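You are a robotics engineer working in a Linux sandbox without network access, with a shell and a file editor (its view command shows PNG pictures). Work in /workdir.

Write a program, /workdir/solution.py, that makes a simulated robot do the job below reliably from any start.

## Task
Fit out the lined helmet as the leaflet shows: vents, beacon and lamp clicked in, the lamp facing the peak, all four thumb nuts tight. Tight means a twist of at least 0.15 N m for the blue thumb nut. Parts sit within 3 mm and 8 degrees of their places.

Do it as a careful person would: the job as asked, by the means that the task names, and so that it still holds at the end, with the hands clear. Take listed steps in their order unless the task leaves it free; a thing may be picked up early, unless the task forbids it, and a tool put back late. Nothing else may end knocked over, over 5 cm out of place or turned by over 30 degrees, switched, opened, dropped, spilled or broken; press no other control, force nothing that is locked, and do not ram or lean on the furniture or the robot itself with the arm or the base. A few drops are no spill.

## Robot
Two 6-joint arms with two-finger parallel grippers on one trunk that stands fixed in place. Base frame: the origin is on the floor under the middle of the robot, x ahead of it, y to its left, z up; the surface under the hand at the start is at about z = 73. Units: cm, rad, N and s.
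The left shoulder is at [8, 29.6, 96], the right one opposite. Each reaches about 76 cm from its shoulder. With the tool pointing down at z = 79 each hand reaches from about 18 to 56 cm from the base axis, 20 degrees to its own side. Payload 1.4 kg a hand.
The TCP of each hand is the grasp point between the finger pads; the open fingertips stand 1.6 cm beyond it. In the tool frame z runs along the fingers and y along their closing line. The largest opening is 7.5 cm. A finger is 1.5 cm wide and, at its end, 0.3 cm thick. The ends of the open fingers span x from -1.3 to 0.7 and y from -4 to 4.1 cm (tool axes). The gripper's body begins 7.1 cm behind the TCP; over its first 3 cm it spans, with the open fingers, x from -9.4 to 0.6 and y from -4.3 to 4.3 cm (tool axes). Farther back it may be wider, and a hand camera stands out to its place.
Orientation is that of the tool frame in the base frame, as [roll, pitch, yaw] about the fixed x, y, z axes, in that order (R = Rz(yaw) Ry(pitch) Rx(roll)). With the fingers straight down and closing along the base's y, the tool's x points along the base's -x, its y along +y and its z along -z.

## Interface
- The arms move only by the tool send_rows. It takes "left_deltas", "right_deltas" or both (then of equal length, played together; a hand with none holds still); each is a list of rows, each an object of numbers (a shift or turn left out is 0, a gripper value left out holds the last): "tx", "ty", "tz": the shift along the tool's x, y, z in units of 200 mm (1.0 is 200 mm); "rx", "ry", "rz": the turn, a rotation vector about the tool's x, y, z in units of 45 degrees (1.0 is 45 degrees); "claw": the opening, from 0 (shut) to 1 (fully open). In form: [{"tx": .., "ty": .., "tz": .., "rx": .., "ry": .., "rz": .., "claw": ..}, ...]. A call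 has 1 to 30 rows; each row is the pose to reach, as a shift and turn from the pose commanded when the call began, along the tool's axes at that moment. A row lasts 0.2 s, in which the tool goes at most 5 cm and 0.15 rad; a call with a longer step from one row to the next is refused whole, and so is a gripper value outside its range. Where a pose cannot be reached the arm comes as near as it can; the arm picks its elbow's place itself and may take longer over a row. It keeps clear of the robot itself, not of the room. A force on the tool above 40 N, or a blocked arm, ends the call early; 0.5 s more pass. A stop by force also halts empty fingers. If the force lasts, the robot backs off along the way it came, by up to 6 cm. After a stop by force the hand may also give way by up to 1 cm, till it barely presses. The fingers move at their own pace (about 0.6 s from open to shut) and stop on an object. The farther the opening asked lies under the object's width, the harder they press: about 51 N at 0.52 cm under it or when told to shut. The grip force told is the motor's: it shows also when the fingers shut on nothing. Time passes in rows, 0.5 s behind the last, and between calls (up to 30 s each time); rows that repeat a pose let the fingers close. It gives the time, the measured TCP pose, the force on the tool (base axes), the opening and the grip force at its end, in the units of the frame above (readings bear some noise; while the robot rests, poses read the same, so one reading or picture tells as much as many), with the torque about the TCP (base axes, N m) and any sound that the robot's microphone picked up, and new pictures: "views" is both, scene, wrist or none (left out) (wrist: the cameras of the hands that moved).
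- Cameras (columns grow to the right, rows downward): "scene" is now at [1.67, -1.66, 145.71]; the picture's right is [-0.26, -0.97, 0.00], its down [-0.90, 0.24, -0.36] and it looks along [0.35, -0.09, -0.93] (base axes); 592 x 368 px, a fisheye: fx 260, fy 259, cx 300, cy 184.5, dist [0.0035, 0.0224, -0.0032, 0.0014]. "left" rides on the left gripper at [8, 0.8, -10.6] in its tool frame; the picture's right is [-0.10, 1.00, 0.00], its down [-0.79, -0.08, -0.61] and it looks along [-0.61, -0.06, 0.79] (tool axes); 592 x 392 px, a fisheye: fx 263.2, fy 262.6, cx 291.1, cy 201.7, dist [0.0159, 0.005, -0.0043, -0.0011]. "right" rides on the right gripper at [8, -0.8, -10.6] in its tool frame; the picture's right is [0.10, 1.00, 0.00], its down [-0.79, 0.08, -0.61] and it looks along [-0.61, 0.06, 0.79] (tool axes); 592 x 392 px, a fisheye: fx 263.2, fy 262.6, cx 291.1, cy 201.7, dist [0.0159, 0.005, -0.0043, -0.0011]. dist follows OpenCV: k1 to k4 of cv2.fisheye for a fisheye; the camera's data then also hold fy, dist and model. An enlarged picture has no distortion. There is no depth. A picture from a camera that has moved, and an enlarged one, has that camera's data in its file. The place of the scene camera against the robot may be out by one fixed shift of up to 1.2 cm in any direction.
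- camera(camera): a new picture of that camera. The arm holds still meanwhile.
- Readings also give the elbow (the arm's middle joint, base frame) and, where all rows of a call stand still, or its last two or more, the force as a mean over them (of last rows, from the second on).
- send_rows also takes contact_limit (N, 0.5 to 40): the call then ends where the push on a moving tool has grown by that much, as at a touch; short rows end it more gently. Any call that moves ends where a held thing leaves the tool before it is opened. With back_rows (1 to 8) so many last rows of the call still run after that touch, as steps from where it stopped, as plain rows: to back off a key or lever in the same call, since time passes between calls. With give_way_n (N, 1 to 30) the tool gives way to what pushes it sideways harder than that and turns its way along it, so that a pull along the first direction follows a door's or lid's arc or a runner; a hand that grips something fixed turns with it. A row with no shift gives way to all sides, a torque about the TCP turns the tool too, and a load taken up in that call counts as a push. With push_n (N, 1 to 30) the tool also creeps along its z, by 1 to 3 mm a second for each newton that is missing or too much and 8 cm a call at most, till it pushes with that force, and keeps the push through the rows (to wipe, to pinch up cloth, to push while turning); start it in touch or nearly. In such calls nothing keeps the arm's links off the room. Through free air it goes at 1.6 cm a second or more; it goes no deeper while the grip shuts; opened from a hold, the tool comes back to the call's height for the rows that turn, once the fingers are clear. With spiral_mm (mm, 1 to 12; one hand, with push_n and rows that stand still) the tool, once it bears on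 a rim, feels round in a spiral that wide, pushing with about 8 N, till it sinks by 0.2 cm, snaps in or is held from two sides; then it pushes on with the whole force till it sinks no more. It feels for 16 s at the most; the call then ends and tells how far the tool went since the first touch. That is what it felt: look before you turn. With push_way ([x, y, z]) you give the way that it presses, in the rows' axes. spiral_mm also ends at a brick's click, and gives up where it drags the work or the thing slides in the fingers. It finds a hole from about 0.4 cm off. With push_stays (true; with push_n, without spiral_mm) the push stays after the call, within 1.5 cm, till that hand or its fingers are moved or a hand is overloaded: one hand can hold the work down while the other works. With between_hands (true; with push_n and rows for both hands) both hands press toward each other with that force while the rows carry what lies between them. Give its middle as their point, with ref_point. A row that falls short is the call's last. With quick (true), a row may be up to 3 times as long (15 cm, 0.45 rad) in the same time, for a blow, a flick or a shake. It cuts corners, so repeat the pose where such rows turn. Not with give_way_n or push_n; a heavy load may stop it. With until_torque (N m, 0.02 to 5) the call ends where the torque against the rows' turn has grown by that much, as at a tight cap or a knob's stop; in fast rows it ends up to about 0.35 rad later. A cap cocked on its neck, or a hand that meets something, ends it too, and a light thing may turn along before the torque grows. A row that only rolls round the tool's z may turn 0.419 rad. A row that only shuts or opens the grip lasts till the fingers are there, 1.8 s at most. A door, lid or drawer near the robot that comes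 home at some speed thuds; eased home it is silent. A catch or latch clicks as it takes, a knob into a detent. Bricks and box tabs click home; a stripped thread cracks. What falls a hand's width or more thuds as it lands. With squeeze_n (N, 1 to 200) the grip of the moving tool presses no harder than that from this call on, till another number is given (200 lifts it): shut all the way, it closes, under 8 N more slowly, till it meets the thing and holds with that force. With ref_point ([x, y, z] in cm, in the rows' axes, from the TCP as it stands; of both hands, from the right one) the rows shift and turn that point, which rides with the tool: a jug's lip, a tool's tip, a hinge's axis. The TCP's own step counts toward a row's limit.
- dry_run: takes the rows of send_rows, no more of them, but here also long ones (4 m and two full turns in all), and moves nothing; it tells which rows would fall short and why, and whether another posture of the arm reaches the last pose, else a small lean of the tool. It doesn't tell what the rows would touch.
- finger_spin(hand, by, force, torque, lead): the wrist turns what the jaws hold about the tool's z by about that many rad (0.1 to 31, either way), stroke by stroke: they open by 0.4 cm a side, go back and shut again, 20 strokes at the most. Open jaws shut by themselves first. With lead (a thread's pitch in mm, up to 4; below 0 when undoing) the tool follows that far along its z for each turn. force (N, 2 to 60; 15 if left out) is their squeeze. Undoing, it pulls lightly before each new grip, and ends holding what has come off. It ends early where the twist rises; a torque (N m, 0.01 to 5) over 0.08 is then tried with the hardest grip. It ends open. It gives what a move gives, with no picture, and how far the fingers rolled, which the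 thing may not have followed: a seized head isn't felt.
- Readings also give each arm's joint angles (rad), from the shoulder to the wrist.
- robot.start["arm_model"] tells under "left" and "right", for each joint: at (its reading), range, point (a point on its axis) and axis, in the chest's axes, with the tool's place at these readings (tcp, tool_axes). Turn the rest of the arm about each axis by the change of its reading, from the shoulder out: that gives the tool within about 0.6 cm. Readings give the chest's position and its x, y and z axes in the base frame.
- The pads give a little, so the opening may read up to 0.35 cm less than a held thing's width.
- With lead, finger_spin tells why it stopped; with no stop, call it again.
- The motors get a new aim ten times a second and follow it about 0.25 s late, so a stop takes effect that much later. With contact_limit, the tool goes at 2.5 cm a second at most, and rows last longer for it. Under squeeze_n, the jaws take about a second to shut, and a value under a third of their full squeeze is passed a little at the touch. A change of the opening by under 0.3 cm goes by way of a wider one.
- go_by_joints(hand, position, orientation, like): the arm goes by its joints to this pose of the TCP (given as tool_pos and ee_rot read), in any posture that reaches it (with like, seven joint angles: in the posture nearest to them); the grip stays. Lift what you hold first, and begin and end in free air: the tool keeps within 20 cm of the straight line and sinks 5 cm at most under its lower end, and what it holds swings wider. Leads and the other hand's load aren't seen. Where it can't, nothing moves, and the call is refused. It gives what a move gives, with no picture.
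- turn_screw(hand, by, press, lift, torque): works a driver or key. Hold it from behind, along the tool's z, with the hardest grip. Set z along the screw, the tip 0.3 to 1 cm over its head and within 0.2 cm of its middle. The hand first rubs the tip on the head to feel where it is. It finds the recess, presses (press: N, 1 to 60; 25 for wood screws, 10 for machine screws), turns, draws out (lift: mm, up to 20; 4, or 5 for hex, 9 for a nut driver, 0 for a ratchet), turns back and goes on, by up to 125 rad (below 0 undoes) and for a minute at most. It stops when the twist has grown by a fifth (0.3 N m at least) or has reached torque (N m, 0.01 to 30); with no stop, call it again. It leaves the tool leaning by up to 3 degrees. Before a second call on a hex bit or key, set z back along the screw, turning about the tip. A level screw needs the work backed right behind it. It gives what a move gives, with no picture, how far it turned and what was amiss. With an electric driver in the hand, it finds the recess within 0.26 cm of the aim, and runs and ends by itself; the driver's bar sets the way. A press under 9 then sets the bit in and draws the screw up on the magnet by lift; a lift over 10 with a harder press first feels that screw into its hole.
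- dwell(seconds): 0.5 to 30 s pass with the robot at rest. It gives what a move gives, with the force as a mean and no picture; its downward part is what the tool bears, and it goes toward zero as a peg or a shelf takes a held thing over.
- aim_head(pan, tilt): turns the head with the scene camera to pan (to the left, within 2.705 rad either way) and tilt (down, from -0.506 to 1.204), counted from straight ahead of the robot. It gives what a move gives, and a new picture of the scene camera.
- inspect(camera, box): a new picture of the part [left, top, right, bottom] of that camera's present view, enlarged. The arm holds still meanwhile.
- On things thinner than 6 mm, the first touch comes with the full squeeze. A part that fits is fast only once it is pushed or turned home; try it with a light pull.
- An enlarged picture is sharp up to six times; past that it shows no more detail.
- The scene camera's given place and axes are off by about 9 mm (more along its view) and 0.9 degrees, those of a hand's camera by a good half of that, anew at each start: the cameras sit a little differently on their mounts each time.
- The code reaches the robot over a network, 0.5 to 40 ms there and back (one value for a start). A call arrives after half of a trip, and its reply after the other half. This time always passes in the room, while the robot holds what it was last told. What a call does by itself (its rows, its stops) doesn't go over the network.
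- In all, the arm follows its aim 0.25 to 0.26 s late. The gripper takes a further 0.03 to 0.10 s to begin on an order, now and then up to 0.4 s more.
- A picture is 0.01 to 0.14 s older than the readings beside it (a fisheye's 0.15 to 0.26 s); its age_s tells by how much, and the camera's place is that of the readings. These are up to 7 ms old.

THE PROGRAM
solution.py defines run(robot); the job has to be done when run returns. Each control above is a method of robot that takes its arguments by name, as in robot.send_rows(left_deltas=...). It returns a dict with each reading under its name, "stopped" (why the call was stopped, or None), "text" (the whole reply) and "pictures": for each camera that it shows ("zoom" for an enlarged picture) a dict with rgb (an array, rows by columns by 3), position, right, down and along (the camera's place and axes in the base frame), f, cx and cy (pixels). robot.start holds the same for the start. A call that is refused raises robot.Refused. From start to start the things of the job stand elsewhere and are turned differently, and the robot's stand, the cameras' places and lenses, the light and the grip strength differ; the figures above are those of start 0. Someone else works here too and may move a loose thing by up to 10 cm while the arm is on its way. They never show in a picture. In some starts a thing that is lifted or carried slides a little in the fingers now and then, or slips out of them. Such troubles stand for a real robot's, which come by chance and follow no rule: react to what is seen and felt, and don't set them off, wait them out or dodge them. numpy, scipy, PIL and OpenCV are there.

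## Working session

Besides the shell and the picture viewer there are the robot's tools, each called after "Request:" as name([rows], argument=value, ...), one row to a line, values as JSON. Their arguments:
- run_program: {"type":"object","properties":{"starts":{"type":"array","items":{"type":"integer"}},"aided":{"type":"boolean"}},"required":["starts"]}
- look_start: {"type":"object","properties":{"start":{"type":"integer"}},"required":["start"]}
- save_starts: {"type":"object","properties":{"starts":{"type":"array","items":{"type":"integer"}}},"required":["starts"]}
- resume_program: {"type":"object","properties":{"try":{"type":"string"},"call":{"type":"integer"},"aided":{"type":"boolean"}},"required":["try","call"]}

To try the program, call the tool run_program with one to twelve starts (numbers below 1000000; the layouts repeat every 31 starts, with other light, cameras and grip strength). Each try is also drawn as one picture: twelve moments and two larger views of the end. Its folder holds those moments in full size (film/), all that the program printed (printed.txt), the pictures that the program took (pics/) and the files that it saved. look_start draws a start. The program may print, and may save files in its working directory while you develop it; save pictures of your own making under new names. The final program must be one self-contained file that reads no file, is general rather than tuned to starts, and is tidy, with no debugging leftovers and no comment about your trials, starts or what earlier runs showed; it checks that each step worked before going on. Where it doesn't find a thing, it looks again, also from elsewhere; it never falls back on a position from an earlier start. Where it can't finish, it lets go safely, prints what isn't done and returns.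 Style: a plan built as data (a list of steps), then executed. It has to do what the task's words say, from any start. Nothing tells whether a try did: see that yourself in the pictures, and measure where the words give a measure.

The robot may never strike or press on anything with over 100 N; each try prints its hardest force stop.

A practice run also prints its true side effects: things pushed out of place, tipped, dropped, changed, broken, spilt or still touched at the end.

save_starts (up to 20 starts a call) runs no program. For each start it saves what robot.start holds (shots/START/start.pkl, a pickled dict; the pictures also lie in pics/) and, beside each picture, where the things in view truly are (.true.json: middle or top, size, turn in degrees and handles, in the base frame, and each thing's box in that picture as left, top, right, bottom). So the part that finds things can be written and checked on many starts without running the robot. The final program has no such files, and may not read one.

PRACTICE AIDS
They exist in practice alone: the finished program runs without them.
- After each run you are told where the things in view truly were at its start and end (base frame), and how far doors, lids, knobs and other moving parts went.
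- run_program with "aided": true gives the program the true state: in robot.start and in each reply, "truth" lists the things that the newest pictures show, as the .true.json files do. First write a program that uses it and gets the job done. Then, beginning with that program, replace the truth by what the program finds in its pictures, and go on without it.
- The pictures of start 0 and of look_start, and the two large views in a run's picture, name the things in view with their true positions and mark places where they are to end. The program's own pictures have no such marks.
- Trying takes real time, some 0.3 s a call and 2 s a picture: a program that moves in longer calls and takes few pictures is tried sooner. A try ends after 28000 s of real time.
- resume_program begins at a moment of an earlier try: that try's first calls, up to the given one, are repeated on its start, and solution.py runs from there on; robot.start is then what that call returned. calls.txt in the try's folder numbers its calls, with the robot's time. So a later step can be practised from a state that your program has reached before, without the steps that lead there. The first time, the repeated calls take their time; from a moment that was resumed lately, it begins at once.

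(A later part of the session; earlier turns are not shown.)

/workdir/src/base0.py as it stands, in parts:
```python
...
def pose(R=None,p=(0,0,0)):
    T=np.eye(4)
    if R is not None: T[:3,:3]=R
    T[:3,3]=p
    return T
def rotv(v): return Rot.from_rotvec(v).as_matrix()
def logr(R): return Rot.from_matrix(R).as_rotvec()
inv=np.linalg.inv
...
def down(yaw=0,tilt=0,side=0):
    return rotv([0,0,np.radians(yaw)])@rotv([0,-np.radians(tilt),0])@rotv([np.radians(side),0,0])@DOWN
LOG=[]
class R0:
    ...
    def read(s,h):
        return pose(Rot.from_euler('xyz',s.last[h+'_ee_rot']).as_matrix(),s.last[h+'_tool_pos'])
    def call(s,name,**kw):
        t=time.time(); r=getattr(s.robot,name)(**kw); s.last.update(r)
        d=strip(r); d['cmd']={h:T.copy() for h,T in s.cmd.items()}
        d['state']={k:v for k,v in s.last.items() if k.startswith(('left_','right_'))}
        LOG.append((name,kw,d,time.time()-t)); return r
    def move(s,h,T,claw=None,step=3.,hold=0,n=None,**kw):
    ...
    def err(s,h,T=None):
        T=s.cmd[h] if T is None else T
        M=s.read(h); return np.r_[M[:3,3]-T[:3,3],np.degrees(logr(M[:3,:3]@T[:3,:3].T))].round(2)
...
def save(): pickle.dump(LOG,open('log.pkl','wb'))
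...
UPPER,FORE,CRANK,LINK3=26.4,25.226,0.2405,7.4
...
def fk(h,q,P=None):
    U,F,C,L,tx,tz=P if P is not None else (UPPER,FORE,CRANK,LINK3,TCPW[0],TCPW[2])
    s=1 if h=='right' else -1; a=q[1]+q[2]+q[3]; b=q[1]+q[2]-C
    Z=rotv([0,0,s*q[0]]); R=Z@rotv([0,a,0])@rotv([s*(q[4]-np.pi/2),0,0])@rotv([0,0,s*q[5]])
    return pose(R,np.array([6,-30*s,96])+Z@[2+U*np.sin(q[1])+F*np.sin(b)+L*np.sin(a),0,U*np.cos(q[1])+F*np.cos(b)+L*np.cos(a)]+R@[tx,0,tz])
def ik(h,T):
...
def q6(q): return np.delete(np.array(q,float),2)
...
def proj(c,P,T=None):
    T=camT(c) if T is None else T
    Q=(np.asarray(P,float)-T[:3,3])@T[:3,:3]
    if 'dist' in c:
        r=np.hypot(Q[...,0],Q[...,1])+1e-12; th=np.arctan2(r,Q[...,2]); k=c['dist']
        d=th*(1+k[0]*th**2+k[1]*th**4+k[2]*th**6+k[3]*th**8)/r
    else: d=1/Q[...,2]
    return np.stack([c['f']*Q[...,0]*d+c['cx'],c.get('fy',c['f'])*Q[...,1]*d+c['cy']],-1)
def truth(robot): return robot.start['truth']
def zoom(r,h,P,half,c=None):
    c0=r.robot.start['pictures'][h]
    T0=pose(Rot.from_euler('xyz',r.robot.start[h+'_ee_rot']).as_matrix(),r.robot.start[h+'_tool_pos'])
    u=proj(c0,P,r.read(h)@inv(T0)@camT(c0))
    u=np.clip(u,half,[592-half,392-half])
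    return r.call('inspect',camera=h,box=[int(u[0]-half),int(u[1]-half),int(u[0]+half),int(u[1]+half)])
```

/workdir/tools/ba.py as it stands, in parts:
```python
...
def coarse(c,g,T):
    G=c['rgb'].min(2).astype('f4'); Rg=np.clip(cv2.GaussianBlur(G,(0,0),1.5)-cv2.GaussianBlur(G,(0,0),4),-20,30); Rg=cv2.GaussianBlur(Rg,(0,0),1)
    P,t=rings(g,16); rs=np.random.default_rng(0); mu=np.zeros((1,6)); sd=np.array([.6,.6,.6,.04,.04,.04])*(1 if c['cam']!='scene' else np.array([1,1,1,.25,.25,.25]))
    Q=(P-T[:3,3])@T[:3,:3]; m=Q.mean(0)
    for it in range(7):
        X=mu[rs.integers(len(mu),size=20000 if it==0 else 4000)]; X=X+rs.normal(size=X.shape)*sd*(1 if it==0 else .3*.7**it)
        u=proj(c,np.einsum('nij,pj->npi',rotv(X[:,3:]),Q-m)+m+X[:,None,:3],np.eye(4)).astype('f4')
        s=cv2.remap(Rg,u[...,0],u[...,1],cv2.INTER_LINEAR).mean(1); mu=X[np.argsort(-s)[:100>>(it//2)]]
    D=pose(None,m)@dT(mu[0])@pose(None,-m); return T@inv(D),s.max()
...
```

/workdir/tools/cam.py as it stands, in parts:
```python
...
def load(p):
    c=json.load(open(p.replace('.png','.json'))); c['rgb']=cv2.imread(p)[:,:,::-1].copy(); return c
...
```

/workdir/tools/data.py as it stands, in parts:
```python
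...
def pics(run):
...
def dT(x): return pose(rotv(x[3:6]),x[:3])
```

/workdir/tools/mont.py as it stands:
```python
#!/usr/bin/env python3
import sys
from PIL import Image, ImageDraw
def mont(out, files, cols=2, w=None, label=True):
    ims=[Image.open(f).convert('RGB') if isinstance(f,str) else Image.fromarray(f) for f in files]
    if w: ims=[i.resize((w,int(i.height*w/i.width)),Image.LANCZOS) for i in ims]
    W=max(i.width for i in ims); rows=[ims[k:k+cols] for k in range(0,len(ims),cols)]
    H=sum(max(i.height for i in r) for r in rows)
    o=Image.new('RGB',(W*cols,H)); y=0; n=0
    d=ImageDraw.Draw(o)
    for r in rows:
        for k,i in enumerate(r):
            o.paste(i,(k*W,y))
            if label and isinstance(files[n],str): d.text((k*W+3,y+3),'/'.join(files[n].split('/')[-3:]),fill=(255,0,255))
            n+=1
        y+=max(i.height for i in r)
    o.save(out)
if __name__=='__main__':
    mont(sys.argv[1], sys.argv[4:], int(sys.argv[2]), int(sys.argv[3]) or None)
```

```bash
cd /workdir
cat src/base0.py > solution.py; cat >> solution.py <<'EOF'
def run(robot):
    r=R0(robot); rng=np.random.default_rng(1); out=[]
    for h,sg in (('left',1),('right',-1)):
        for T in (pose(down(-10*sg,10),[38,sg*28,92]),pose(down(-35*sg,35),[50,sg*3,98])):
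            r.move(h,T)
            t=r.last['t']; x=r.call('go_by_joints',hand=h,position=T[:3,3].tolist(),orientation=Rot.from_matrix(T[:3,:3]).as_euler('xyz').tolist())
            out.append(('gbj',h,r.err(h),x['t']-t,x['text'])); r.cmd[h]=T
            q0=ik(h,T); q=q0.copy()
            for k in range(24):
                q=q+rng.normal(size=6)*(.02 if k%3==0 else .004)-.2*(q-q0)
                x=r.move(h,fk(h,q),n=2); out.append(('s',h,q,q6(x[h+'_joint angles']),r.read(h),x[h+'_ft_force'],x[h+'_torque']))
        r.move(h,pose(down(0,20),[27,sg*33,100]))
    h='right'; T0=pose(down(0,10),[36,-25,90]); r.move(h,T0)
    def rows(T):
        D=inv(r.cmd[h])@T; return dict(zip(('tx','ty','tz','rx','ry','rz'),map(float,np.r_[D[:3,3]/20,logr(D[:3,:3])/(np.pi/4)])))
    q0=ik(h,T0); n=0; rng=np.random.default_rng(int(robot.start['left_tool_pos'][1]*100))
    while n<110:
        T=pose(down(rng.uniform(-180,180),rng.uniform(-45,50)),[rng.uniform(14,30),rng.uniform(-55,15),rng.uniform(74,78) if n%3 else rng.uniform(78,95)]); q=ik(h,T)
        if q is None: continue
        n+=1; Q=q0+np.linspace(0,1,31)[1:,None]**.5*(q-q0)
        try: out.append(('d',h,Q,robot.dry_run(right_deltas=[rows(fk(h,a)) for a in Q])['text']))
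        except robot.Refused as e: out.append(('e',str(e)))
    pickle.dump(out,open('out.pkl','wb'))
EOF
```

```text
(no output)
```

Request:
run_program(starts=[1,9], aided=true)

```text
start 1: the program ran to its end; ended at 111 s after 217 calls; force stops 0; side effects: none; picture: runs/006_start1/film.png
truly, at the start (base frame, cm): lamp rail middle [43.5, -53.1, 73.4], turned -10.0 degrees; helmet peak middle [59.5, -33.8, 75.7], turned -169.0 degrees; vent plug middle [35.2, 19.9, 75.1], turned 125.0 degrees; vent plug middle [69.0, 7.3, 73.9], turned 12.0 degrees; vent plug middle [48.6, 32.9, 73.9], turned 46.0 degrees; red beacon middle [49.0, 27.1, 75.8], turned 8.0 degrees; blue thumb nut middle [32.4, -43.6, 73.7], turned -141.0 degrees; blue thumb nut middle [38.5, -9.0, 74.9], turned 109.0 degrees; blue thumb nut middle [32.3, -9.0, 73.7], turned -23.0 degrees; blue thumb nut middle [33.6, -33.4, 73.7], turned -161.0 degrees; helmet lamp middle [49.6, 12.7, 76.1], turned 164.0 degrees; lined helmet middle [52.5, -5.0, 81.9], turned -90.0 degrees; helmet kit board middle [50.0, -7.0, 74.4], turned -90.0 degrees
truly, at the end (base frame, cm): lamp rail middle [43.5, -53.1, 73.4], turned -10.0 degrees; helmet peak middle [59.5, -33.8, 75.7], turned -169.0 degrees; vent plug middle [35.2, 19.9, 75.1], turned 125.0 degrees; vent plug middle [48.6, 32.9, 73.9], turned 46.0 degrees; red beacon middle [49.0, 27.1, 75.8], turned 8.0 degrees; blue thumb nut middle [32.4, -43.6, 73.7], turned -141.0 degrees; blue thumb nut middle [38.5, -9.0, 74.9], turned 109.0 degrees; blue thumb nut middle [32.3, -9.0, 73.7], turned -23.0 degrees; blue thumb nut middle [33.6, -33.4, 73.7], turned -161.0 degrees; helmet lamp middle [49.6, 12.7, 76.1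], turned 164.0 degrees; lined helmet middle [52.5, -5.0, 81.9], turned -90.0 degrees; helmet kit board middle [50.0, -7.0, 74.4], turned -90.0 degrees

start 9: the program ran to its end; ended at 109 s after 217 calls; force stops 0; side effects: none; picture: runs/006_start9/film.png
truly, at the start (base frame, cm): lamp rail middle [54.4, -35.4, 74.6], turned 32.0 degrees; helmet peak middle [55.0, -20.9, 75.7], turned -46.0 degrees; vent plug middle [45.4, 25.8, 75.3], turned -5.0 degrees; vent plug middle [35.6, 29.5, 75.1], turned -120.0 degrees; vent plug middle [44.3, 40.7, 75.1], turned 23.0 degrees; red beacon middle [73.2, 38.5, 74.4], turned -93.0 degrees; blue thumb nut middle [38.0, -7.0, 74.9], turned -74.0 degrees; blue thumb nut middle [33.0, -33.3, 73.7], turned 84.0 degrees; blue thumb nut middle [46.0, -32.6, 74.9], turned 155.0 degrees; blue thumb nut middle [36.4, -37.4, 73.7], turned -164.0 degrees; helmet lamp middle [32.5, 16.6, 74.9], turned -15.0 degrees; lined helmet middle [52.5, 5.0, 81.9], turned -90.0 degrees; helmet kit board middle [50.0, 3.0, 74.4], turned -90.0 degrees
truly, at the end (base frame, cm): lamp rail middle [54.4, -35.4, 74.6], turned 32.0 degrees; helmet peak middle [55.0, -20.9, 75.7], turned -46.0 degrees; vent plug middle [45.4, 25.8, 75.3], turned -5.0 degrees; vent plug middle [35.6, 29.5, 75.1], turned -120.0 degrees; vent plug middle [44.3, 40.7, 75.1], turned 23.0 degrees; blue thumb nut middle [38.0, -7.0, 74.9], turned -74.0 degrees; blue thumb nut middle [33.0, -33.3, 73.7], turned 84.0 degrees; blue thumb nut middle [46.0, -32.6, 74.9], turned 155.0 degrees; blue thumb nut middle [36.4, -37.4, 73.7], turned -164.0 degrees; helmet lamp middle [32.5, 16.6, 74.9], turned -15.0 degrees; lined helmet middle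 [52.5, 5.0, 81.9], turned -90.0 degrees; helmet kit board middle [50.0, 3.0, 74.4], turned -90.0 degrees
```

```bash
cd /workdir; python3 - <<'EOF'
import sys; sys.path.insert(0,'tools')
from data import *
for run in ('006_start1','006_start9'):
    O=pickle.load(open(f'runs/{run}/out.pkl','rb'))
    print([(o[2],round(o[3],1)) for o in O if o[0]=='gbj'][:2])
    S=[o for o in O if o[0]=='s']
    for b in range(4):
        s=S[b*24:b*24+24]; h=s[0][1]; qc=np.array([o[2] for o in s]); qr=np.array([o[3] for o in s]); qi=np.array([ik(h,o[4]) for o in s])
        txt=''
        for src in (qr,qi):
          txt+='\n   '
          for j in range(6):
            def sim(p):
                q=src[0,j]; o=[]
                for k in range(24): q=np.clip(q,qc[k,j]+p[1]-p[0],qc[k,j]+p[1]+p[0]); o.append(q)
                return np.array(o)-src[:,j]
            f=least_squares(sim,[.004,0]); txt+=f' d{f.x[0]*1e3:5.1f} b{f.x[1]*1e3:5.1f} e{f.fun.std()*1e3:4.1f}|'
        print(run,h,txt)
D=[o for o in O if o[0]=='d']; print([d[3][:330] for d in D[:3]]); print([o for o in O if o[0]=='e'][:1])
EOF
```

```text
[(array([ 0.05,  0.06,  0.23,  0.05, -0.21,  0.3 ]), 0.7), (array([-0.05,  0.13,  0.14, -0.12, -0.14,  0.52]), 0.8)]
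006_start1 left 
    d  2.9 b  0.1 e 1.6| d  5.6 b  1.8 e 2.0| d  1.9 b  0.8 e 2.7| d  3.6 b -0.5 e 2.5| d  3.2 b  0.0 e 1.9| d  3.8 b  0.5 e 2.2|
    d  2.8 b  0.0 e 1.6| d  5.3 b  1.9 e 2.3| d  1.7 b  1.1 e 2.5| d  3.5 b -0.1 e 2.3| d  3.7 b  0.2 e 2.0| d  3.8 b  0.4 e 2.6|
006_start1 left 
    d  3.7 b -0.4 e 1.9| d  5.3 b  3.0 e 1.3| d  3.6 b -0.5 e 3.9| d  4.7 b -0.9 e 3.3| d  3.0 b -0.4 e 2.7| d  3.6 b  0.2 e 2.0|
    d  3.5 b -0.6 e 2.0| d  5.7 b  2.6 e 1.5| d  3.7 b -0.1 e 4.7| d  4.8 b -0.7 e 3.9| d  3.9 b -0.2 e 3.0| d  3.4 b  0.4 e 2.1|
006_start1 right 
    d  2.8 b  0.4 e 1.6| d  5.4 b  0.8 e 2.1| d  3.7 b  0.4 e 2.9| d  3.6 b  0.1 e 2.5| d  3.8 b  0.6 e 2.2| d  2.5 b -0.5 e 2.2|
    d  2.9 b  0.5 e 1.7| d  5.0 b  0.7 e 1.9| d  3.3 b  0.1 e 3.1| d  2.4 b  0.8 e 2.3| d  3.6 b  0.6 e 2.1| d  2.4 b -0.7 e 2.1|
006_start1 right 
    d  2.8 b -0.3 e 1.3| d  6.6 b  1.1 e 2.1| d  2.3 b -0.4 e 3.4| d  2.4 b  0.9 e 2.8| d  5.0 b  0.2 e 2.6| d  4.0 b -0.7 e 2.5|
    d  2.9 b -0.5 e 1.3| d  6.7 b  0.8 e 2.1| d  2.5 b -0.1 e 3.9| d  3.2 b  1.0 e 3.8| d  5.2 b  0.3 e 2.2| d  2.8 b -0.9 e 2.3|
[(array([ 0.08, -0.06,  0.26,  0.12, -0.51,  0.26]), 0.8), (array([ 0.02,  0.11,  0.14, -0.16, -0.1 ,  0.36]), 0.7)]
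006_start9 left 
    d  2.4 b -0.1 e 1.4| d  6.6 b  1.4 e 2.3| d  5.5 b  0.8 e 3.6| d  1.4 b -1.5 e 2.5| d  3.6 b -1.0 e 1.7| d  3.0 b -1.3 e 1.9|
    d  2.4 b  0.0 e 1.6| d  6.8 b  1.4 e 2.3| d  5.9 b  0.3 e 3.6| d  1.9 b -1.3 e 2.6| d  3.3 b -0.6 e 1.7| d  2.9 b -1.5 e 2.1|
006_start9 left 
    d  1.8 b  0.5 e 1.5| d  4.9 b  3.5 e 1.9| d  3.2 b -1.7 e 5.1| d  3.5 b  0.5 e 4.0| d  2.7 b  1.3 e 2.1| d  3.0 b  1.4 e 1.7|
    d  3.0 b  0.6 e 1.9| d  5.0 b  3.4 e 2.3| d  2.8 b -1.7 e 5.2| d  3.7 b  0.7 e 4.4| d  2.7 b  1.4 e 2.6| d  3.1 b  1.8 e 1.6|
006_start9 right 
    d  3.4 b  0.8 e 1.8| d  5.0 b  1.8 e 2.3| d  3.8 b -0.9 e 3.4| d  4.0 b -1.0 e 2.8| d  4.8 b  0.6 e 1.7| d  2.7 b -0.5 e 2.1|
    d  3.8 b  0.6 e 1.8| d  3.9 b  1.4 e 2.2| d  3.7 b -0.9 e 3.3| d  4.0 b -0.9 e 2.9| d  4.6 b  0.5 e 1.7| d  2.2 b -0.6 e 2.1|
006_start9 right 
    d  2.2 b -0.3 e 1.2| d  6.2 b  0.6 e 2.3| d  4.0 b -0.1 e 4.1| d  4.5 b  0.5 e 3.6| d  4.3 b  1.6 e 2.5| d  2.7 b  0.1 e 2.2|
    d  2.2 b -0.4 e 1.3| d  6.4 b  0.2 e 2.1| d  3.3 b  0.7 e 4.0| d  4.6 b  0.5 e 3.4| d  4.4 b  1.3 e 2.7| d  2.3 b  0.0 e 2.4|
["right hand would fall short: row 16, 17, 18, 19, 20, 21, 22, 23, 24, 25, 26, 27, 28, 29, 30 (row 16: the arm would meet the robot's body; short by 0.4 cm and 0.035 rad; no clear posture reaches the last pose from here; it does with the tool turned by [-0.035, 0.436, -0.279] rad about the base axes)", 'every row is in reach', 'every row is in reach']
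[]
```

```bash
cd /workdir; cat > tools/plot.py <<'EOF'
import numpy as np,cv2
COL=[(200,0,0),(0,0,220),(0,150,0),(0,0,0),(200,0,200),(200,130,0)]
def plot(series,title='',W=560,H=220,x=None,lines=True):
    im=np.full((H,W,3),255,np.uint8); S=[np.asarray(s,float) for s in series]
    lo=min(s.min() for s in S); hi=max(s.max() for s in S)+1e-9
    for s,c in zip(S,COL):
        X=np.arange(len(s)) if x is None else np.asarray(x)
        p=np.c_[10+(X-X.min())/(np.ptp(X)+1e-9)*(W-20),H-10-(s-lo)/(hi-lo)*(H-30)].astype(np.int32)
        if lines: cv2.polylines(im,[p],False,c,1,cv2.LINE_AA)
        for a in p: cv2.circle(im,tuple(map(int,a)),2,c,-1)
    if lo<0<hi: y=int(H-10+lo/(hi-lo)*(H-30)); cv2.line(im,(0,y),(W,y),(180,180,180))
    cv2.putText(im,f'{title} [{lo:.3g},{hi:.3g}]',(5,14),0,.45,(0,0,0)); cv2.rectangle(im,(0,0),(W-1,H-1),(0,0,0)); return im
EOF
python3 - <<'EOF'
import sys; sys.path.insert(0,'tools')
from data import *; from plot import plot
O=pickle.load(open(f'runs/006_start9/out.pkl','rb')); s=[o for o in O if o[0]=='s'][24:48]
qc=np.array([o[2] for o in s]); qr=np.array([o[3] for o in s])
mont('tmp/a.png',[plot([(qc[:,j]-qc[0,j])*1e3,(qr[:,j]-qc[0,j])*1e3],f'j{j+1}') for j in range(6)],2)
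EOF
```

```text
(no output)
```

View /workdir/tmp/a.png

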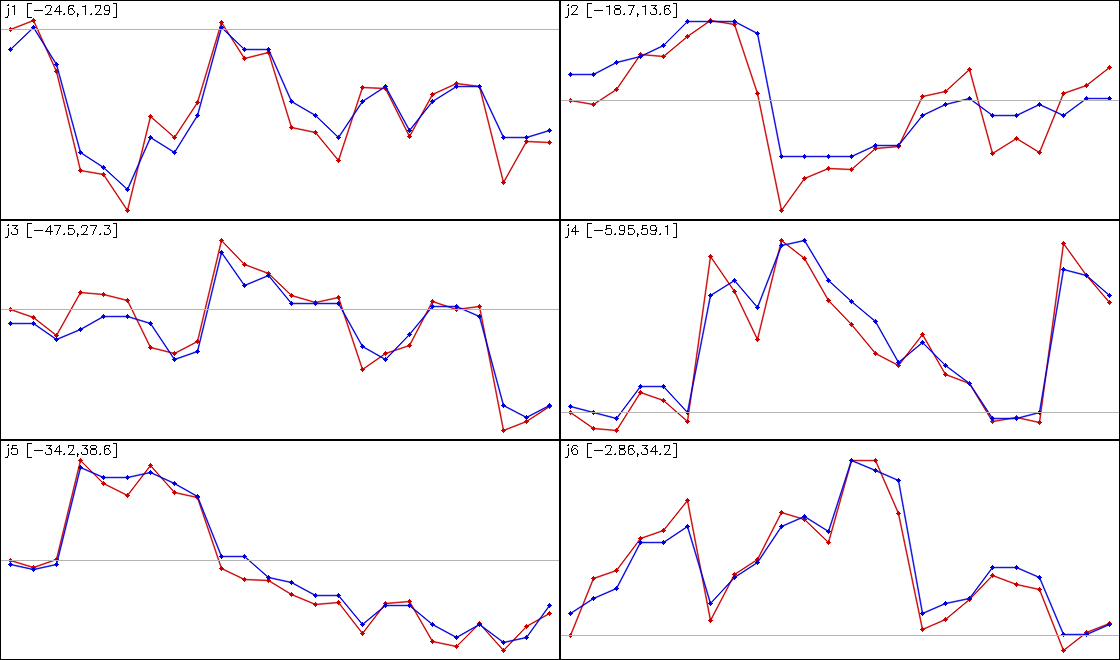

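```bash
cd /workdir
cat > tools/fing.py <<'EOF'
from data import *
MOUNT={'left':dT(np.array([7.95,.78,-10.64,-.4967,-.5478,1.6012])),'right':dT(np.array([7.95,-.78,-10.64,-.5333,-.4842,1.4148]))}
def tips(c):
    g=c['rgb'].max(2).astype('f4'); m=(g<95).astype('u1'); m[int(c['cy']+.3*c['f']):]=0
    n,l,st,_=cv2.connectedComponentsWithStats(m); o=[]
    for k in np.argsort(-st[1:,4])[:2]+1:
        y,x=np.nonzero(l==k); s=(np.abs(x-c['cx'])<.32*c['f']); y,x=y[s],x[s]; t=y<y.min()+2; o.append((x[t].mean(),y.min()-.5))
    return sorted(o)
if __name__=='__main__':
  Z=[c for c in pics('005_start0')[0] if c['zoom']]; ims=[]
  for h,idx in (('left',(0,1,2,3,4)),('right',(7,8,9,10,11))):
    C=[Z[i] for i in idx]
    for c in C: c['cx']-=.5; c['cy']-=.5
    U=[np.array(tips(c)) for c in C]
    def X(x): T=MOUNT[h].copy(); T[:3,3]+=x[:3]; T[:3,:3]=rotv([x[3],0,x[4]])@T[:3,:3]; return T
    f=lambda x:np.concatenate([(proj(c,[[.3,s*(c['width']/2+x[5]),1.6] for s in(-1,1)],X(x))-u).ravel() for c,u in zip(C,U)]+[x[3:5]*100])
    r=least_squares(f,np.zeros(6),loss='soft_l1'); print(h,r.x,r.fun.round(1),[c['width'] for c in C])
    for s in (-1,1):
        x,z=np.meshgrid(np.arange(-8,2,.025),np.arange(-8,2,.025)); u=proj(C[0],np.stack([x,x*0+s*3.75,z],-1),X(r.x)).astype('f4')
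        im=cv2.remap(C[0]['rgb'],u[...,0],u[...,1],cv2.INTER_CUBIC); im=(255*(im/255.)**.6).astype('u1'); im[::40]=im[:,::40]=(255,0,255); ims.append(im)
  mont('tmp/a.png',ims,4)
EOF
python3 tools/fing.py
```

```text
left [-0.79  -0.121 -0.147  0.004 -0.002  0.184] [-0.7 -0.4 -0.2 -0.1  0.1 -0.3 -0.5 -0.8  0.6 -0.1  0.1 -0.1  0.1 -0.   0.   0.  -0.3  0.7  0.1  0.2  0.4 -0.2] [7.5, 4.0, 4.0, 2.6, 2.6]
right [-0.162  0.554  0.373  0.003  0.004  0.179] [ -0.   -0.6  -0.6  -0.2   0.5  -0.5  -0.3  -0.  -41.2  62.1   0.1  -0.3   0.6  -0.6   0.    0.2   0.7  -0.6   0.2   0.6   0.3   0.4] [7.5, 4.0, 4.0, 2.6, 2.6]
```

View /workdir/tmp/a.png

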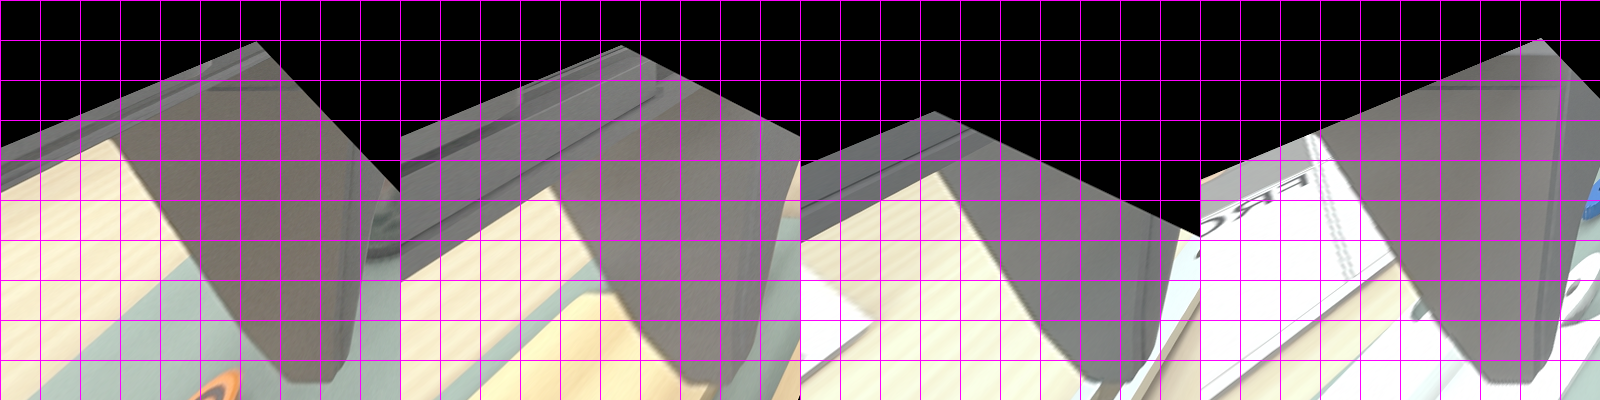

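```bash
cd /workdir
cat > tools/body.py <<'EOF'
from data import *
import re,collections
D=[o for run in ('006_start1','006_start9') for o in pickle.load(open(f'runs/{run}/out.pkl','rb')) if o[0]=='d']
print(collections.Counter(re.sub(r'[-\d.]+','',(re.search(r'\(row \d+: ([^;]*)',d[3]) or [0,'ok'])[1]) for d in D))
def groups(q,h='right'):
    T=fk(h,q); Z=rotv([0,0,q[0]]); a=q[1]+q[2]+q[3]; b=q[1]+q[2]-CRANK; u=lambda t:Z@[np.sin(t),0,np.cos(t)]
    S=np.array([6,-30,96])+Z@[2,0,0]; E=S+UPPER*u(q[1]); J=E+FORE*u(b); W=J+LINK3*u(a); o=u(a-np.pi/2)
    t=lambda P:np.array(P)@T[:3,:3].T+T[:3,3]
    return dict(cam=t([[8,-.8,-10.6]]),stalk=t([[x,0,-13.5+(x+2)*.25] for x in range(-2,9)]),palm=t([[x,y,z] for x in np.linspace(-9.4,.6,5) for y in np.linspace(-4.3,4.3,5) for z in(-7.1,-10.1)]),
      fbase=t([[x,y,z] for x in np.linspace(-9.4,.6,5) for y in (-8,-6,6,8) for z in(-7.1,-5.8)]),
      tip=t([[x,y,z] for x in (0,) for y in (-4,4) for z in(1.6,0,-2,-4)]),motor=t([[-4.4,0,z] for z in (-11,-14,-17)]),j5=np.array([W+o*k for k in (3,7)]),link=np.array([J,(J+W)/2]),fore=np.linspace(E,J,10),upper=np.linspace(S,E,10)[4:])
def dist(P,lo,hi):
    d=np.maximum(lo-P,P-hi); return (np.linalg.norm(d.clip(0),axis=1)+d.max(1).clip(max=0)).min()
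ok=[];bad=[]
for _,h,Q,txt in D:
    m=re.search(r'\(row (\d+): ([^;]*)',txt)
    if not m: ok+=[groups(Q[-1])]
    elif 'body' in m[2]: k=int(m[1])-1; ok+=[groups(Q[k-1])]; bad+=[groups(Q[k])]; bad[-1]['q']=Q[k]
print(len(ok),len(bad))
best=[]
for xf in (13,14,15,16):
  for zb in (0,78,82,86):
    for zt in (88,90,92):
      lo,hi=np.array([-15,-47,zb]),np.array([xf,47,zt])
      m={k:min(dist(g[k],lo,hi) for g in ok) for k in ok[0]}
      un=[g for g in bad if not any(dist(g[k],lo,hi)<m[k]+.3 for k in m)]; best.append((len(un),xf,zb,zt,{k:round(float(v),1) for k,v in m.items()},un))
best.sort(key=lambda b:b[0])
for b in best[:6]: print(b[:5])
_,xf,zb,zt,m,un=best[0];lo,hi=np.array([-15,-47,zb]),np.array([xf,47,zt])
for g in un[:12]: print(g['q'].round(2),g['cam'].round(0),np.array([dist(g[k],lo,hi) for k in m]).round(1))
EOF
python3 tools/body.py
```

```text
Counter({'ok': 126, "the arm would meet the robot's body": 92, 'joint  at its end ( is at the shoulder)': 2})
218 92
(65, 16, 82, 88, {'cam': -1.8, 'stalk': -1.4, 'palm': -2.3, 'fbase': -2.0, 'tip': -1.3, 'motor': 0.9, 'j5': 3.2, 'link': 3.8, 'fore': 7.1, 'upper': 11.4})
(70, 16, 86, 88, {'cam': -0.8, 'stalk': -0.9, 'palm': -0.7, 'fbase': -1.0, 'tip': -0.7, 'motor': 0.9, 'j5': 3.2, 'link': 3.8, 'fore': 7.1, 'upper': 11.4})
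(76, 15, 86, 88, {'cam': -0.8, 'stalk': -0.9, 'palm': -0.7, 'fbase': -1.0, 'tip': -0.4, 'motor': 1.7, 'j5': 4.2, 'link': 4.4, 'fore': 7.3, 'upper': 11.4})
(78, 13, 86, 88, {'cam': -0.8, 'stalk': -0.9, 'palm': -0.3, 'fbase': 0.3, 'tip': 1.3, 'motor': 3.6, 'j5': 6.1, 'link': 5.7, 'fore': 8.2, 'upper': 11.4})
(78, 16, 86, 90, {'cam': -1.2, 'stalk': -2.0, 'palm': -0.9, 'fbase': -1.9, 'tip': -0.8, 'motor': 0.7, 'j5': 3.1, 'link': 2.3, 'fore': 5.1, 'upper': 9.4})
(80, 14, 86, 88, {'cam': -0.8, 'stalk': -0.9, 'palm': -0.7, 'fbase': -0.7, 'tip': 0.6, 'motor': 2.6, 'j5': 5.2, 'link': 5.0, 'fore': 7.7, 'upper': 11.4})
[ 1.1   0.51  2.06 -0.    1.77  0.28] [[19. -2. 83.]] [ 2.5  1.8  3.6  2.3  6.7  9.4 11.9 11.9 14.4 18.2]
[1.1  0.57 1.9  0.25 1.75 0.34] [[18. -1. 85.]] [ 1.8  1.1  3.5  2.1  6.2  9.9 12.8 13.3 16.  17.9]
[-0.31  0.44  2.56  0.41  1.37  0.6 ] [[ 17. -26.  88.]] [ 0.9  1.6  1.6  0.1  3.6  8.6 12.4 11.6 14.3 18.6]
[ 1.01  0.61  1.83  0.8   1.21 -1.65] [[34. -3. 85.]] [17.8 10.9  0.7 -0.4  6.3  7.8 13.1 14.7 17.8 17.6]
[-0.79  0.46  2.54  0.4   1.16  0.74] [[ 21. -31.  89.]] [ 4.8  5.3  1.4  0.   3.5  5.2  7.1  7.4 10.4 18.5]
[ 0.86  0.55  2.1   0.51  1.1  -1.54] [[ 34. -11.  81.]] [17.7 11.6  1.7 -1.3  7.5  9.2 13.8 13.8 16.2 18. ]
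[0.47 0.09 2.56 0.44 1.16 1.38] [[ 16. -10.  95.]] [ 7.3  7.8  1.8 -0.8  1.2  9.  14.6 14.9 17.9 19.7]
[ 0.81  0.38  2.43  0.46  1.72 -0.53] [[ 21. -25.  88.]] [ 5.   4.3  1.7 -1.   3.   7.   9.6 10.5 13.6 18.9]
[ 0.2  -0.4   2.62  0.83  1.49 -0.78] [[ 16. -37.  95.]] [ 7.4  7.8  4.7  3.4  0.4 10.7 17.1 19.1 22.6 18.8]
[0.03 0.18 2.65 0.44 1.49 0.5 ] [[ 13. -24.  89.]] [ 1.1  1.5  1.2 -0.7  1.6  8.1 12.7 12.9 15.9 19.5]
[-0.65  0.54  2.41  0.59  1.25  0.45] [[ 19. -32.  89.]] [ 2.9  3.7  1.6 -0.1  3.1  7.8 10.6 10.4 13.1 18. ]
[ 1.28  1.13  1.17  1.25  2.04 -0.76] [[27.  2. 91.]] [11.2  4.9  0.6  0.4  5.8  2.8  3.6  5.   8.1 13. ]
```

```bash
cd /workdir; python3 - <<'EOF'
import sys; sys.path.insert(0,'tools')
from data import *
C=[c for r in ('005_start0','005_start3','005_start10','004_start15') for c in pics(r)[0] if not c['zoom'] and c['cam']!='scene']
C.sort(key=lambda c:c['along'][0]); S=[C[i] for i in (0,3,6,12)]; print([(c['position'],c['along']) for c in S])
mont('tmp/a.png',[c['rgb'][::-1,::-1].copy() for c in S],2)
EOF
```

```text
[(array([ 44.04,  35.73, 105.79]), array([-0.606,  0.378, -0.7  ])), (array([ 36.3 ,  29.07, 102.98]), array([-0.547,  0.609, -0.575])), (array([ 43.35,  40.98, 108.63]), array([-0.488, -0.017, -0.873])), (array([ 41.34,  30.67, 102.22]), array([-0.446,  0.489, -0.75 ]))]
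```

View /workdir/tmp/a.png

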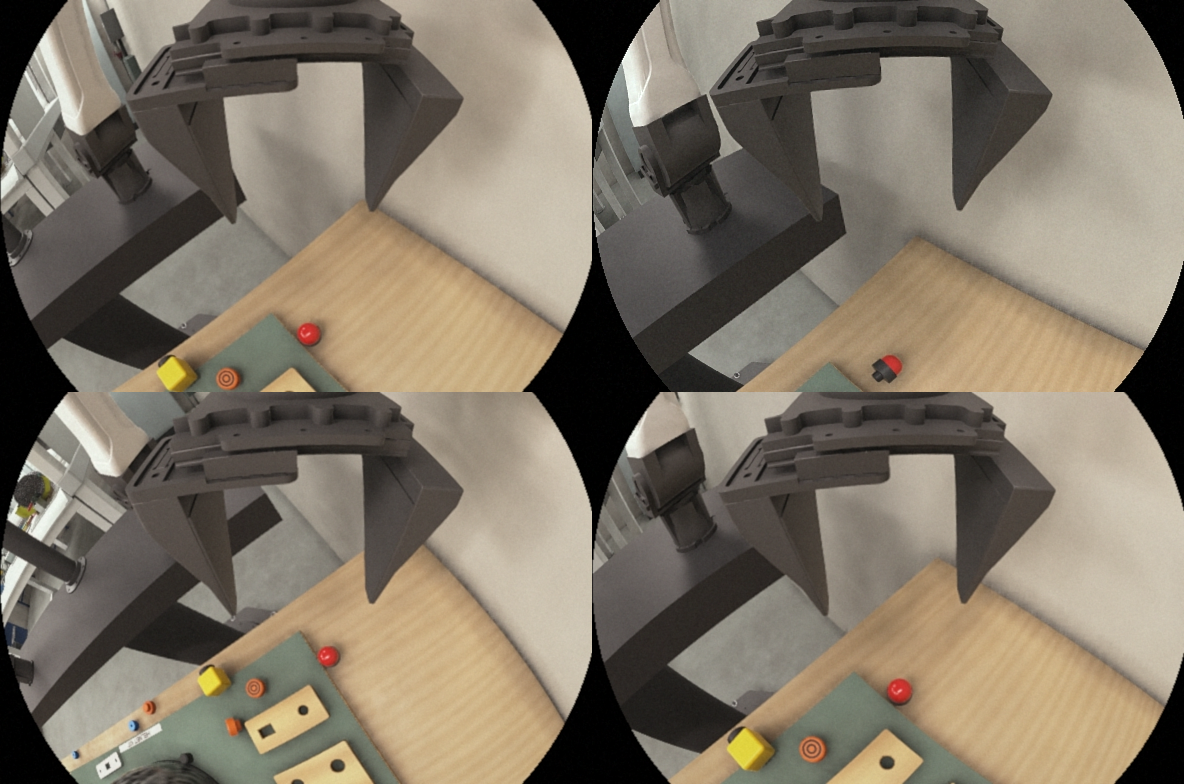

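```bash
cd /workdir; cat >> tools/data.py <<'EOF'
def tri(obs,p0):
    return least_squares(lambda p:np.concatenate([proj(c,p,c.get('T'))-u for c,u in obs]),p0)
EOF
python3 - <<'EOF'
import sys; sys.path.insert(0,'tools')
from data import *
C=[c for r in ('005_start0','005_start3','005_start10','004_start15') for c in pics(r)[0] if not c['zoom'] and c['cam']!='scene']
C.sort(key=lambda c:c['along'][0]); S=[C[i] for i in (0,3,6,12)]
f=lambda u:np.array([591-u[0],391-u[1]])
sc=json.load(open('runs/003_start8/pics/003_scene.json')); sc0=json.load(open('runs/003_start0/pics/004_scene.json')); k=592/720
r=tri([(S[1],f((246,194))),(S[2],f((268,105))),(sc,np.array([893-720,812-495])*k),(sc0,np.array([166,802-495])*k)],[15,45,88]); print(r.x,r.fun.round())
r=tri([(S[1],f((253,231))),(S[2],f((282,127))),(S[0],f((245,201)))],[15,45,80]); print(r.x,r.fun.round())
EOF
cat > tools/body2.py <<'EOF'
exec(open('tools/body.py').read().split('best=[]')[0])
best=[]
for xf in (14,15,16,17,18):
  for zb in (76,78,80,82):
    for zt in (84,86,88):
     for yh in (46,50):
      lo,hi=np.array([-15,-yh,zb]),np.array([xf,yh,zt])
      A=np.array([[dist(g[k],lo,hi) for k in ok[0]] for g in ok]); B=np.array([[dist(g[k],lo,hi) for k in ok[0]] for g in bad]); m=np.sort(A,0)[3]
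      best.append(((B>m+.2).all(1).sum(),xf,zb,zt,yh,m.round(1),A,B))
best.sort(key=lambda b:b[0]); print(list(ok[0]))
for b in best[:4]: print(b[:6])
A,B=best[0][6:]
for i in np.argsort(A[:,3])[:6]: print(A[i].round(1),ok[i]['cam'].round())
EOF
PYTHONPATH=tools python3 tools/body2.py
```

```text
[15.614 43.533 85.179] [-6. -5.  6.  5. -3. -3.  2.  5.]
[13.368 44.152 77.061] [-3. -6.  3.  5.  1.  2.]Traceback (most recent call last):
  File "/workdir/tools/body2.py", line 1, in <module>
    exec(open('tools/body.py').read().split('best=[]')[0])
    ~~~~^^^^^^^^^^^^^^^^^^^^^^^^^^^^^^^^^^^^^^^^^^^^^^^^^^
  File "<string>", line 1, in <module>
  File "/workdir/tools/data.py", line 2, in <module>
    from base0 import *
  File "/workdir/src/base0.py", line 2, in <module>
    import numpy as np, cv2
ModuleNotFoundError: No module named 'cv2'
```

```bash
cd /workdir; echo $PYTHONPATH; sed -i 's/(84,86,88)/(83,85,87)/; s/(46,50)/(45,49)/; s/(76,78,80,82)/(75,77,79)/' tools/body2.py; python3 tools/body2.py
```

```text
Counter({'ok': 126, "the arm would meet the robot's body": 92, 'joint  at its end ( is at the shoulder)': 2})
218 92
['cam', 'stalk', 'palm', 'fbase', 'tip', 'motor', 'j5', 'link', 'fore', 'upper']
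(np.int64(38), 16, 79, 87, 45, array([-0.5, -0.1,  0.1, -1.5,  0.6,  4. ,  7.4,  7.6,  9.9, 13.5]))
(np.int64(38), 18, 75, 87, 45, array([-0.7, -0.5, -1.5, -3.4, -1.1,  2.5,  5.5,  6.7,  9.1, 13.5]))
(np.int64(39), 17, 75, 87, 45, array([-0.7, -0.3, -0.9, -2.5, -0.3,  3.1,  6.5,  7.2,  9.5, 13.5]))
(np.int64(39), 17, 79, 85, 45, array([ 1.2,  1.1, -0.8, -2.3,  0.1,  3.9,  6.9,  8.9, 11.4, 15.5]))
[ 2.2  2.  -1.4 -2.2  0.4  2.9  8.4 10.2 13.8 20.7] [[ 18. -36.  83.]]
[10.5  7.4  1.3 -1.8  4.2  6.2  9.  10.9 14.4 20.1] [[ 24. -32.  94.]]
[ 5.3  6.   1.9 -1.5  2.8  6.   8.3  8.8 12.  19.6] [[ 21. -31.  89.]]
[ 3.6  2.9  1.6 -1.5  2.8  7.3 11.4 11.1 13.9 20.7] [[ 20. -30.  83.]]
[ 5.4  6.2  2.1 -1.5  1.8  8.5 12.  12.9 15.9 19.4] [[ 19. -31.  91.]]
[ 6.2  7.1  2.3 -1.4  2.5  7.1 10.7 11.6 14.8 20.3] [[ 21. -26.  90.]]
```

```bash
cd /workdir; cat > tools/body2.py <<'EOF'
exec(open('tools/body.py').read().split('best=[]')[0].replace("ok+=[groups(Q[-1])]","ok+=[Q[-1]]").replace("ok+=[groups(Q[k-1])]; bad+=[groups(Q[k])]; bad[-1]['q']=Q[k]","ok+=[Q[k-1]]; bad+=[Q[k]]"))
from scipy.optimize import minimize
Q=ok+bad; y=np.r_[np.ones(len(ok)),-np.ones(len(bad))]; T=np.array([fk('right',q) for q in Q]); G=[groups(q) for q in Q]
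J=np.array([np.r_[g['j5'],g['link']] for g in G])
def sd(P,b):
    d=np.maximum([-15,-45,b[1]]-P,P-[b[0],45,b[2]]); s=np.linalg.norm(d.clip(0),axis=-1)+d.max(-1).clip(max=0)
    c=np.hypot(np.hypot(P[...,0]-6,P[...,1]+30),(P[...,2]-P[...,2].clip(85,96)))-b[3]
    return np.minimum(s,c)
S0=np.array([[8,0,-10.6,2.5],[2,0,-12,1],[0,4,.5,1.5],[-1.5,5,-3,2.5],[-2,6,-6.5,3],[-7,6,-6.5,3],[-2,2,-8.5,3],[-7,2,-8.5,3],[-4.4,0,-13,3.5]])
def clr(x):
    S=S0+x[8:].reshape(-1,4); S=np.r_[S,S*[1,-1,1,1]]; P=np.einsum('nij,pj->npi',T[:,:3,:3],S[:,:3])+T[:,None,:3,3]; b=x[:4]+[15,77,85,5.5]
    return np.c_[sd(P,b)-S[:,3],sd(J,b)-4-x[4:8]]
f=lambda x:np.log1p(np.exp(-y*clr(x).min(1)/.25)).clip(max=6).sum()+.3*(x**2).sum()
r=minimize(f,np.zeros(8+S0.size),method='BFGS',options=dict(maxiter=60)); c=clr(r.x); print(r.x[:8],(S0+r.x[8:].reshape(-1,4)).round(1)); print(np.bincount(c.argmin(1)[y<0]))
for i in np.argsort(y*c.min(1))[:8]: print(y[i],c[i].min().round(1),c[i].argmin(),Q[i].round(2),T[i,:3,3].round())
EOF
python3 tools/body2.py
```

```text
Counter({'ok': 126, "the arm would meet the robot's body": 92, 'joint  at its end ( is at the shoulder)': 2})
218 92
[1.041 0.776 0.527 0.462 0.194 0.    0.    0.   ] [[  8.6   0.  -11.9   1.5]
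 [  2.    0.  -12.    1. ]
 [ -0.4   3.2   0.5   1.7]
 [ -0.5   5.9  -4.3   0.7]
 [ -2.3   4.8  -6.3   1.7]
 [ -7.7   4.8  -5.8   1.9]
 [ -2.8   1.8  -8.2   2.1]
 [ -6.5   2.1  -8.7   2.6]
 [ -4.2   0.  -12.8   3.1]]
[16  0  5 19  0 16  0  0  0 10  0  3 12  2  7  0  0  1  1]
1.0 -1.0 9 [ 0.04 -0.    2.77  0.21  1.6   0.2 ] [ 22. -29.  77.]
1.0 -0.5 0 [-0.29 -0.18  2.76  0.51  0.89 -1.38] [ 23. -28.  81.]
-1.0 0.4 14 [-0.53 -0.77  2.59  1.13  1.19  1.41] [ 22. -27.  94.]
1.0 -0.4 12 [-0.94  0.06  2.78  0.02  1.89  0.8 ] [ 16. -48.  77.]
1.0 -0.4 2 [0.34 0.43 2.47 0.61 1.43 0.33] [ 16. -22.  77.]
1.0 -0.3 14 [-0.47  0.12  2.64  0.34  1.85  1.31] [ 23. -39.  77.]
1.0 -0.3 12 [-0.89  0.42  2.28  0.69  1.41  0.39] [ 21. -42.  79.]
-1.0 0.3 9 [1.18 1.19 0.91 1.11 2.15 1.68] [30. 14. 75.]
```

```bash
cd /workdir
cat >> src/base0.py <<'EOF'
def jmove(r,h,T,**kw):
    q0=ik(h,r.cmd[h]); q1=ik(h,T); n=int(np.ceil(np.abs(q1-q0).sum()/.1))+1; Q=np.linspace(q0,q1,n+1)[1:]
    for k in range(0,n,28):
        rows=[]
        for q in list(Q[k:k+28])+[Q[k:k+28][-1]]*2:
            D=inv(r.cmd[h])@fk(h,q); rows.append(dict(zip(('tx','ty','tz','rx','ry','rz'),map(float,np.r_[D[:3,3]/20,logr(D[:3,:3])/(np.pi/4)]))))
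        r.cmd[h]=fk(h,q); x=r.call('send_rows',**{h+'_deltas':rows},**(kw if k+28>=n else {}))
        if x['stopped'] or 'out of reach' in x['text']: print('bad move'); r.cmd[h]=r.read(h)
    return x
EOF
cat src/base0.py > solution.py; cat >> solution.py <<'EOF'
def run(robot):
    r=R0(robot); TR=truth(robot)
    H=np.array([t['centre'] for t in TR if t['name']=='lined helmet'][0])
    park={'left':pose(down(0,20),[25,33,100]),'right':pose(down(-20,20),[25,-50,100])}
    for h in park: r.move(h,park[h])
    x=r.call('aim_head',pan=0,tilt=1.05)
    for t in TR+[dict(name='b',centre=H+[0,28,-6])]:
        if t['name'] in ('helmet peak','helmet lamp','lamp rail','b','lined helmet'):
            half={'b':50,'lined helmet':55}.get(t['name'],32)
            u=proj(x['pictures']['scene'],t['centre']); r.call('inspect',camera='scene',box=[int(u[0]-half),int(u[1]-half),int(u[0]+half),int(u[1]+half)]); LOG[-1][1]['thing']=t
    for dy in (28,-30):
        u=proj(x['pictures']['scene'],H+[0,dy,-8]); half=90; r.call('inspect',camera='scene',box=[int(u[0]-half),int(u[1]-half),int(u[0]+half),int(u[1]+half)])
    rng=np.random.default_rng(0)
    def tour(h,t,n,half):
        tgt=np.array(t['centre']); cand=[]
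        for k in range(4000):
            R=down(rng.uniform(-180,180),rng.uniform(-40,35),rng.uniform(-30,30))
            p=tgt-R@[1,0,5.5 if half<70 else 10]; T=pose(R,p); q=ik(h,T); U=T.copy(); U[2,3]=max(U[2,3],89)
            P=np.array([(T@[x,y,z,1])[:3] for x,z in ((10,-9),(-9.4,-7),(0,1.6),(-9,-25)) for y in (-5,5)])
            if q is None or ik(h,U) is None or P[:,2].min()<79.5 or P[:,0].min()<19 or P[:,1].max()>H[1]+45 or P[:,0].max()>H[0]+16 or (((P-[H[0],H[1],74])/[15,18,19])**2).sum(1).min()<1: continue
            v=(T@[8,0,-10.6,1])[:3]-tgt; cand.append((v/np.linalg.norm(v),q[5],T,U))
        ch=[max(cand,key=lambda a:a[0][2])]
        while len(ch)<n: ch.append(min(cand,key=lambda a:max(a[0]@b[0] for b in ch)))
        for _,_,T,U in sorted(ch,key=lambda a:a[1]):
            jmove(r,h,U); x=jmove(r,h,T,views='wrist')
            zoom(r,h,tgt,half); LOG[-1][1]['thing']=t
            jmove(r,h,U)
    for t in TR:
        n=t['name']; h='left' if t['centre'][1]>H[1] else 'right'
        if n in('helmet lamp','helmet peak'): tour(h,t,5,55 if n=='helmet lamp' else 110)
    save()
EOF
```

```text
(no output)
```

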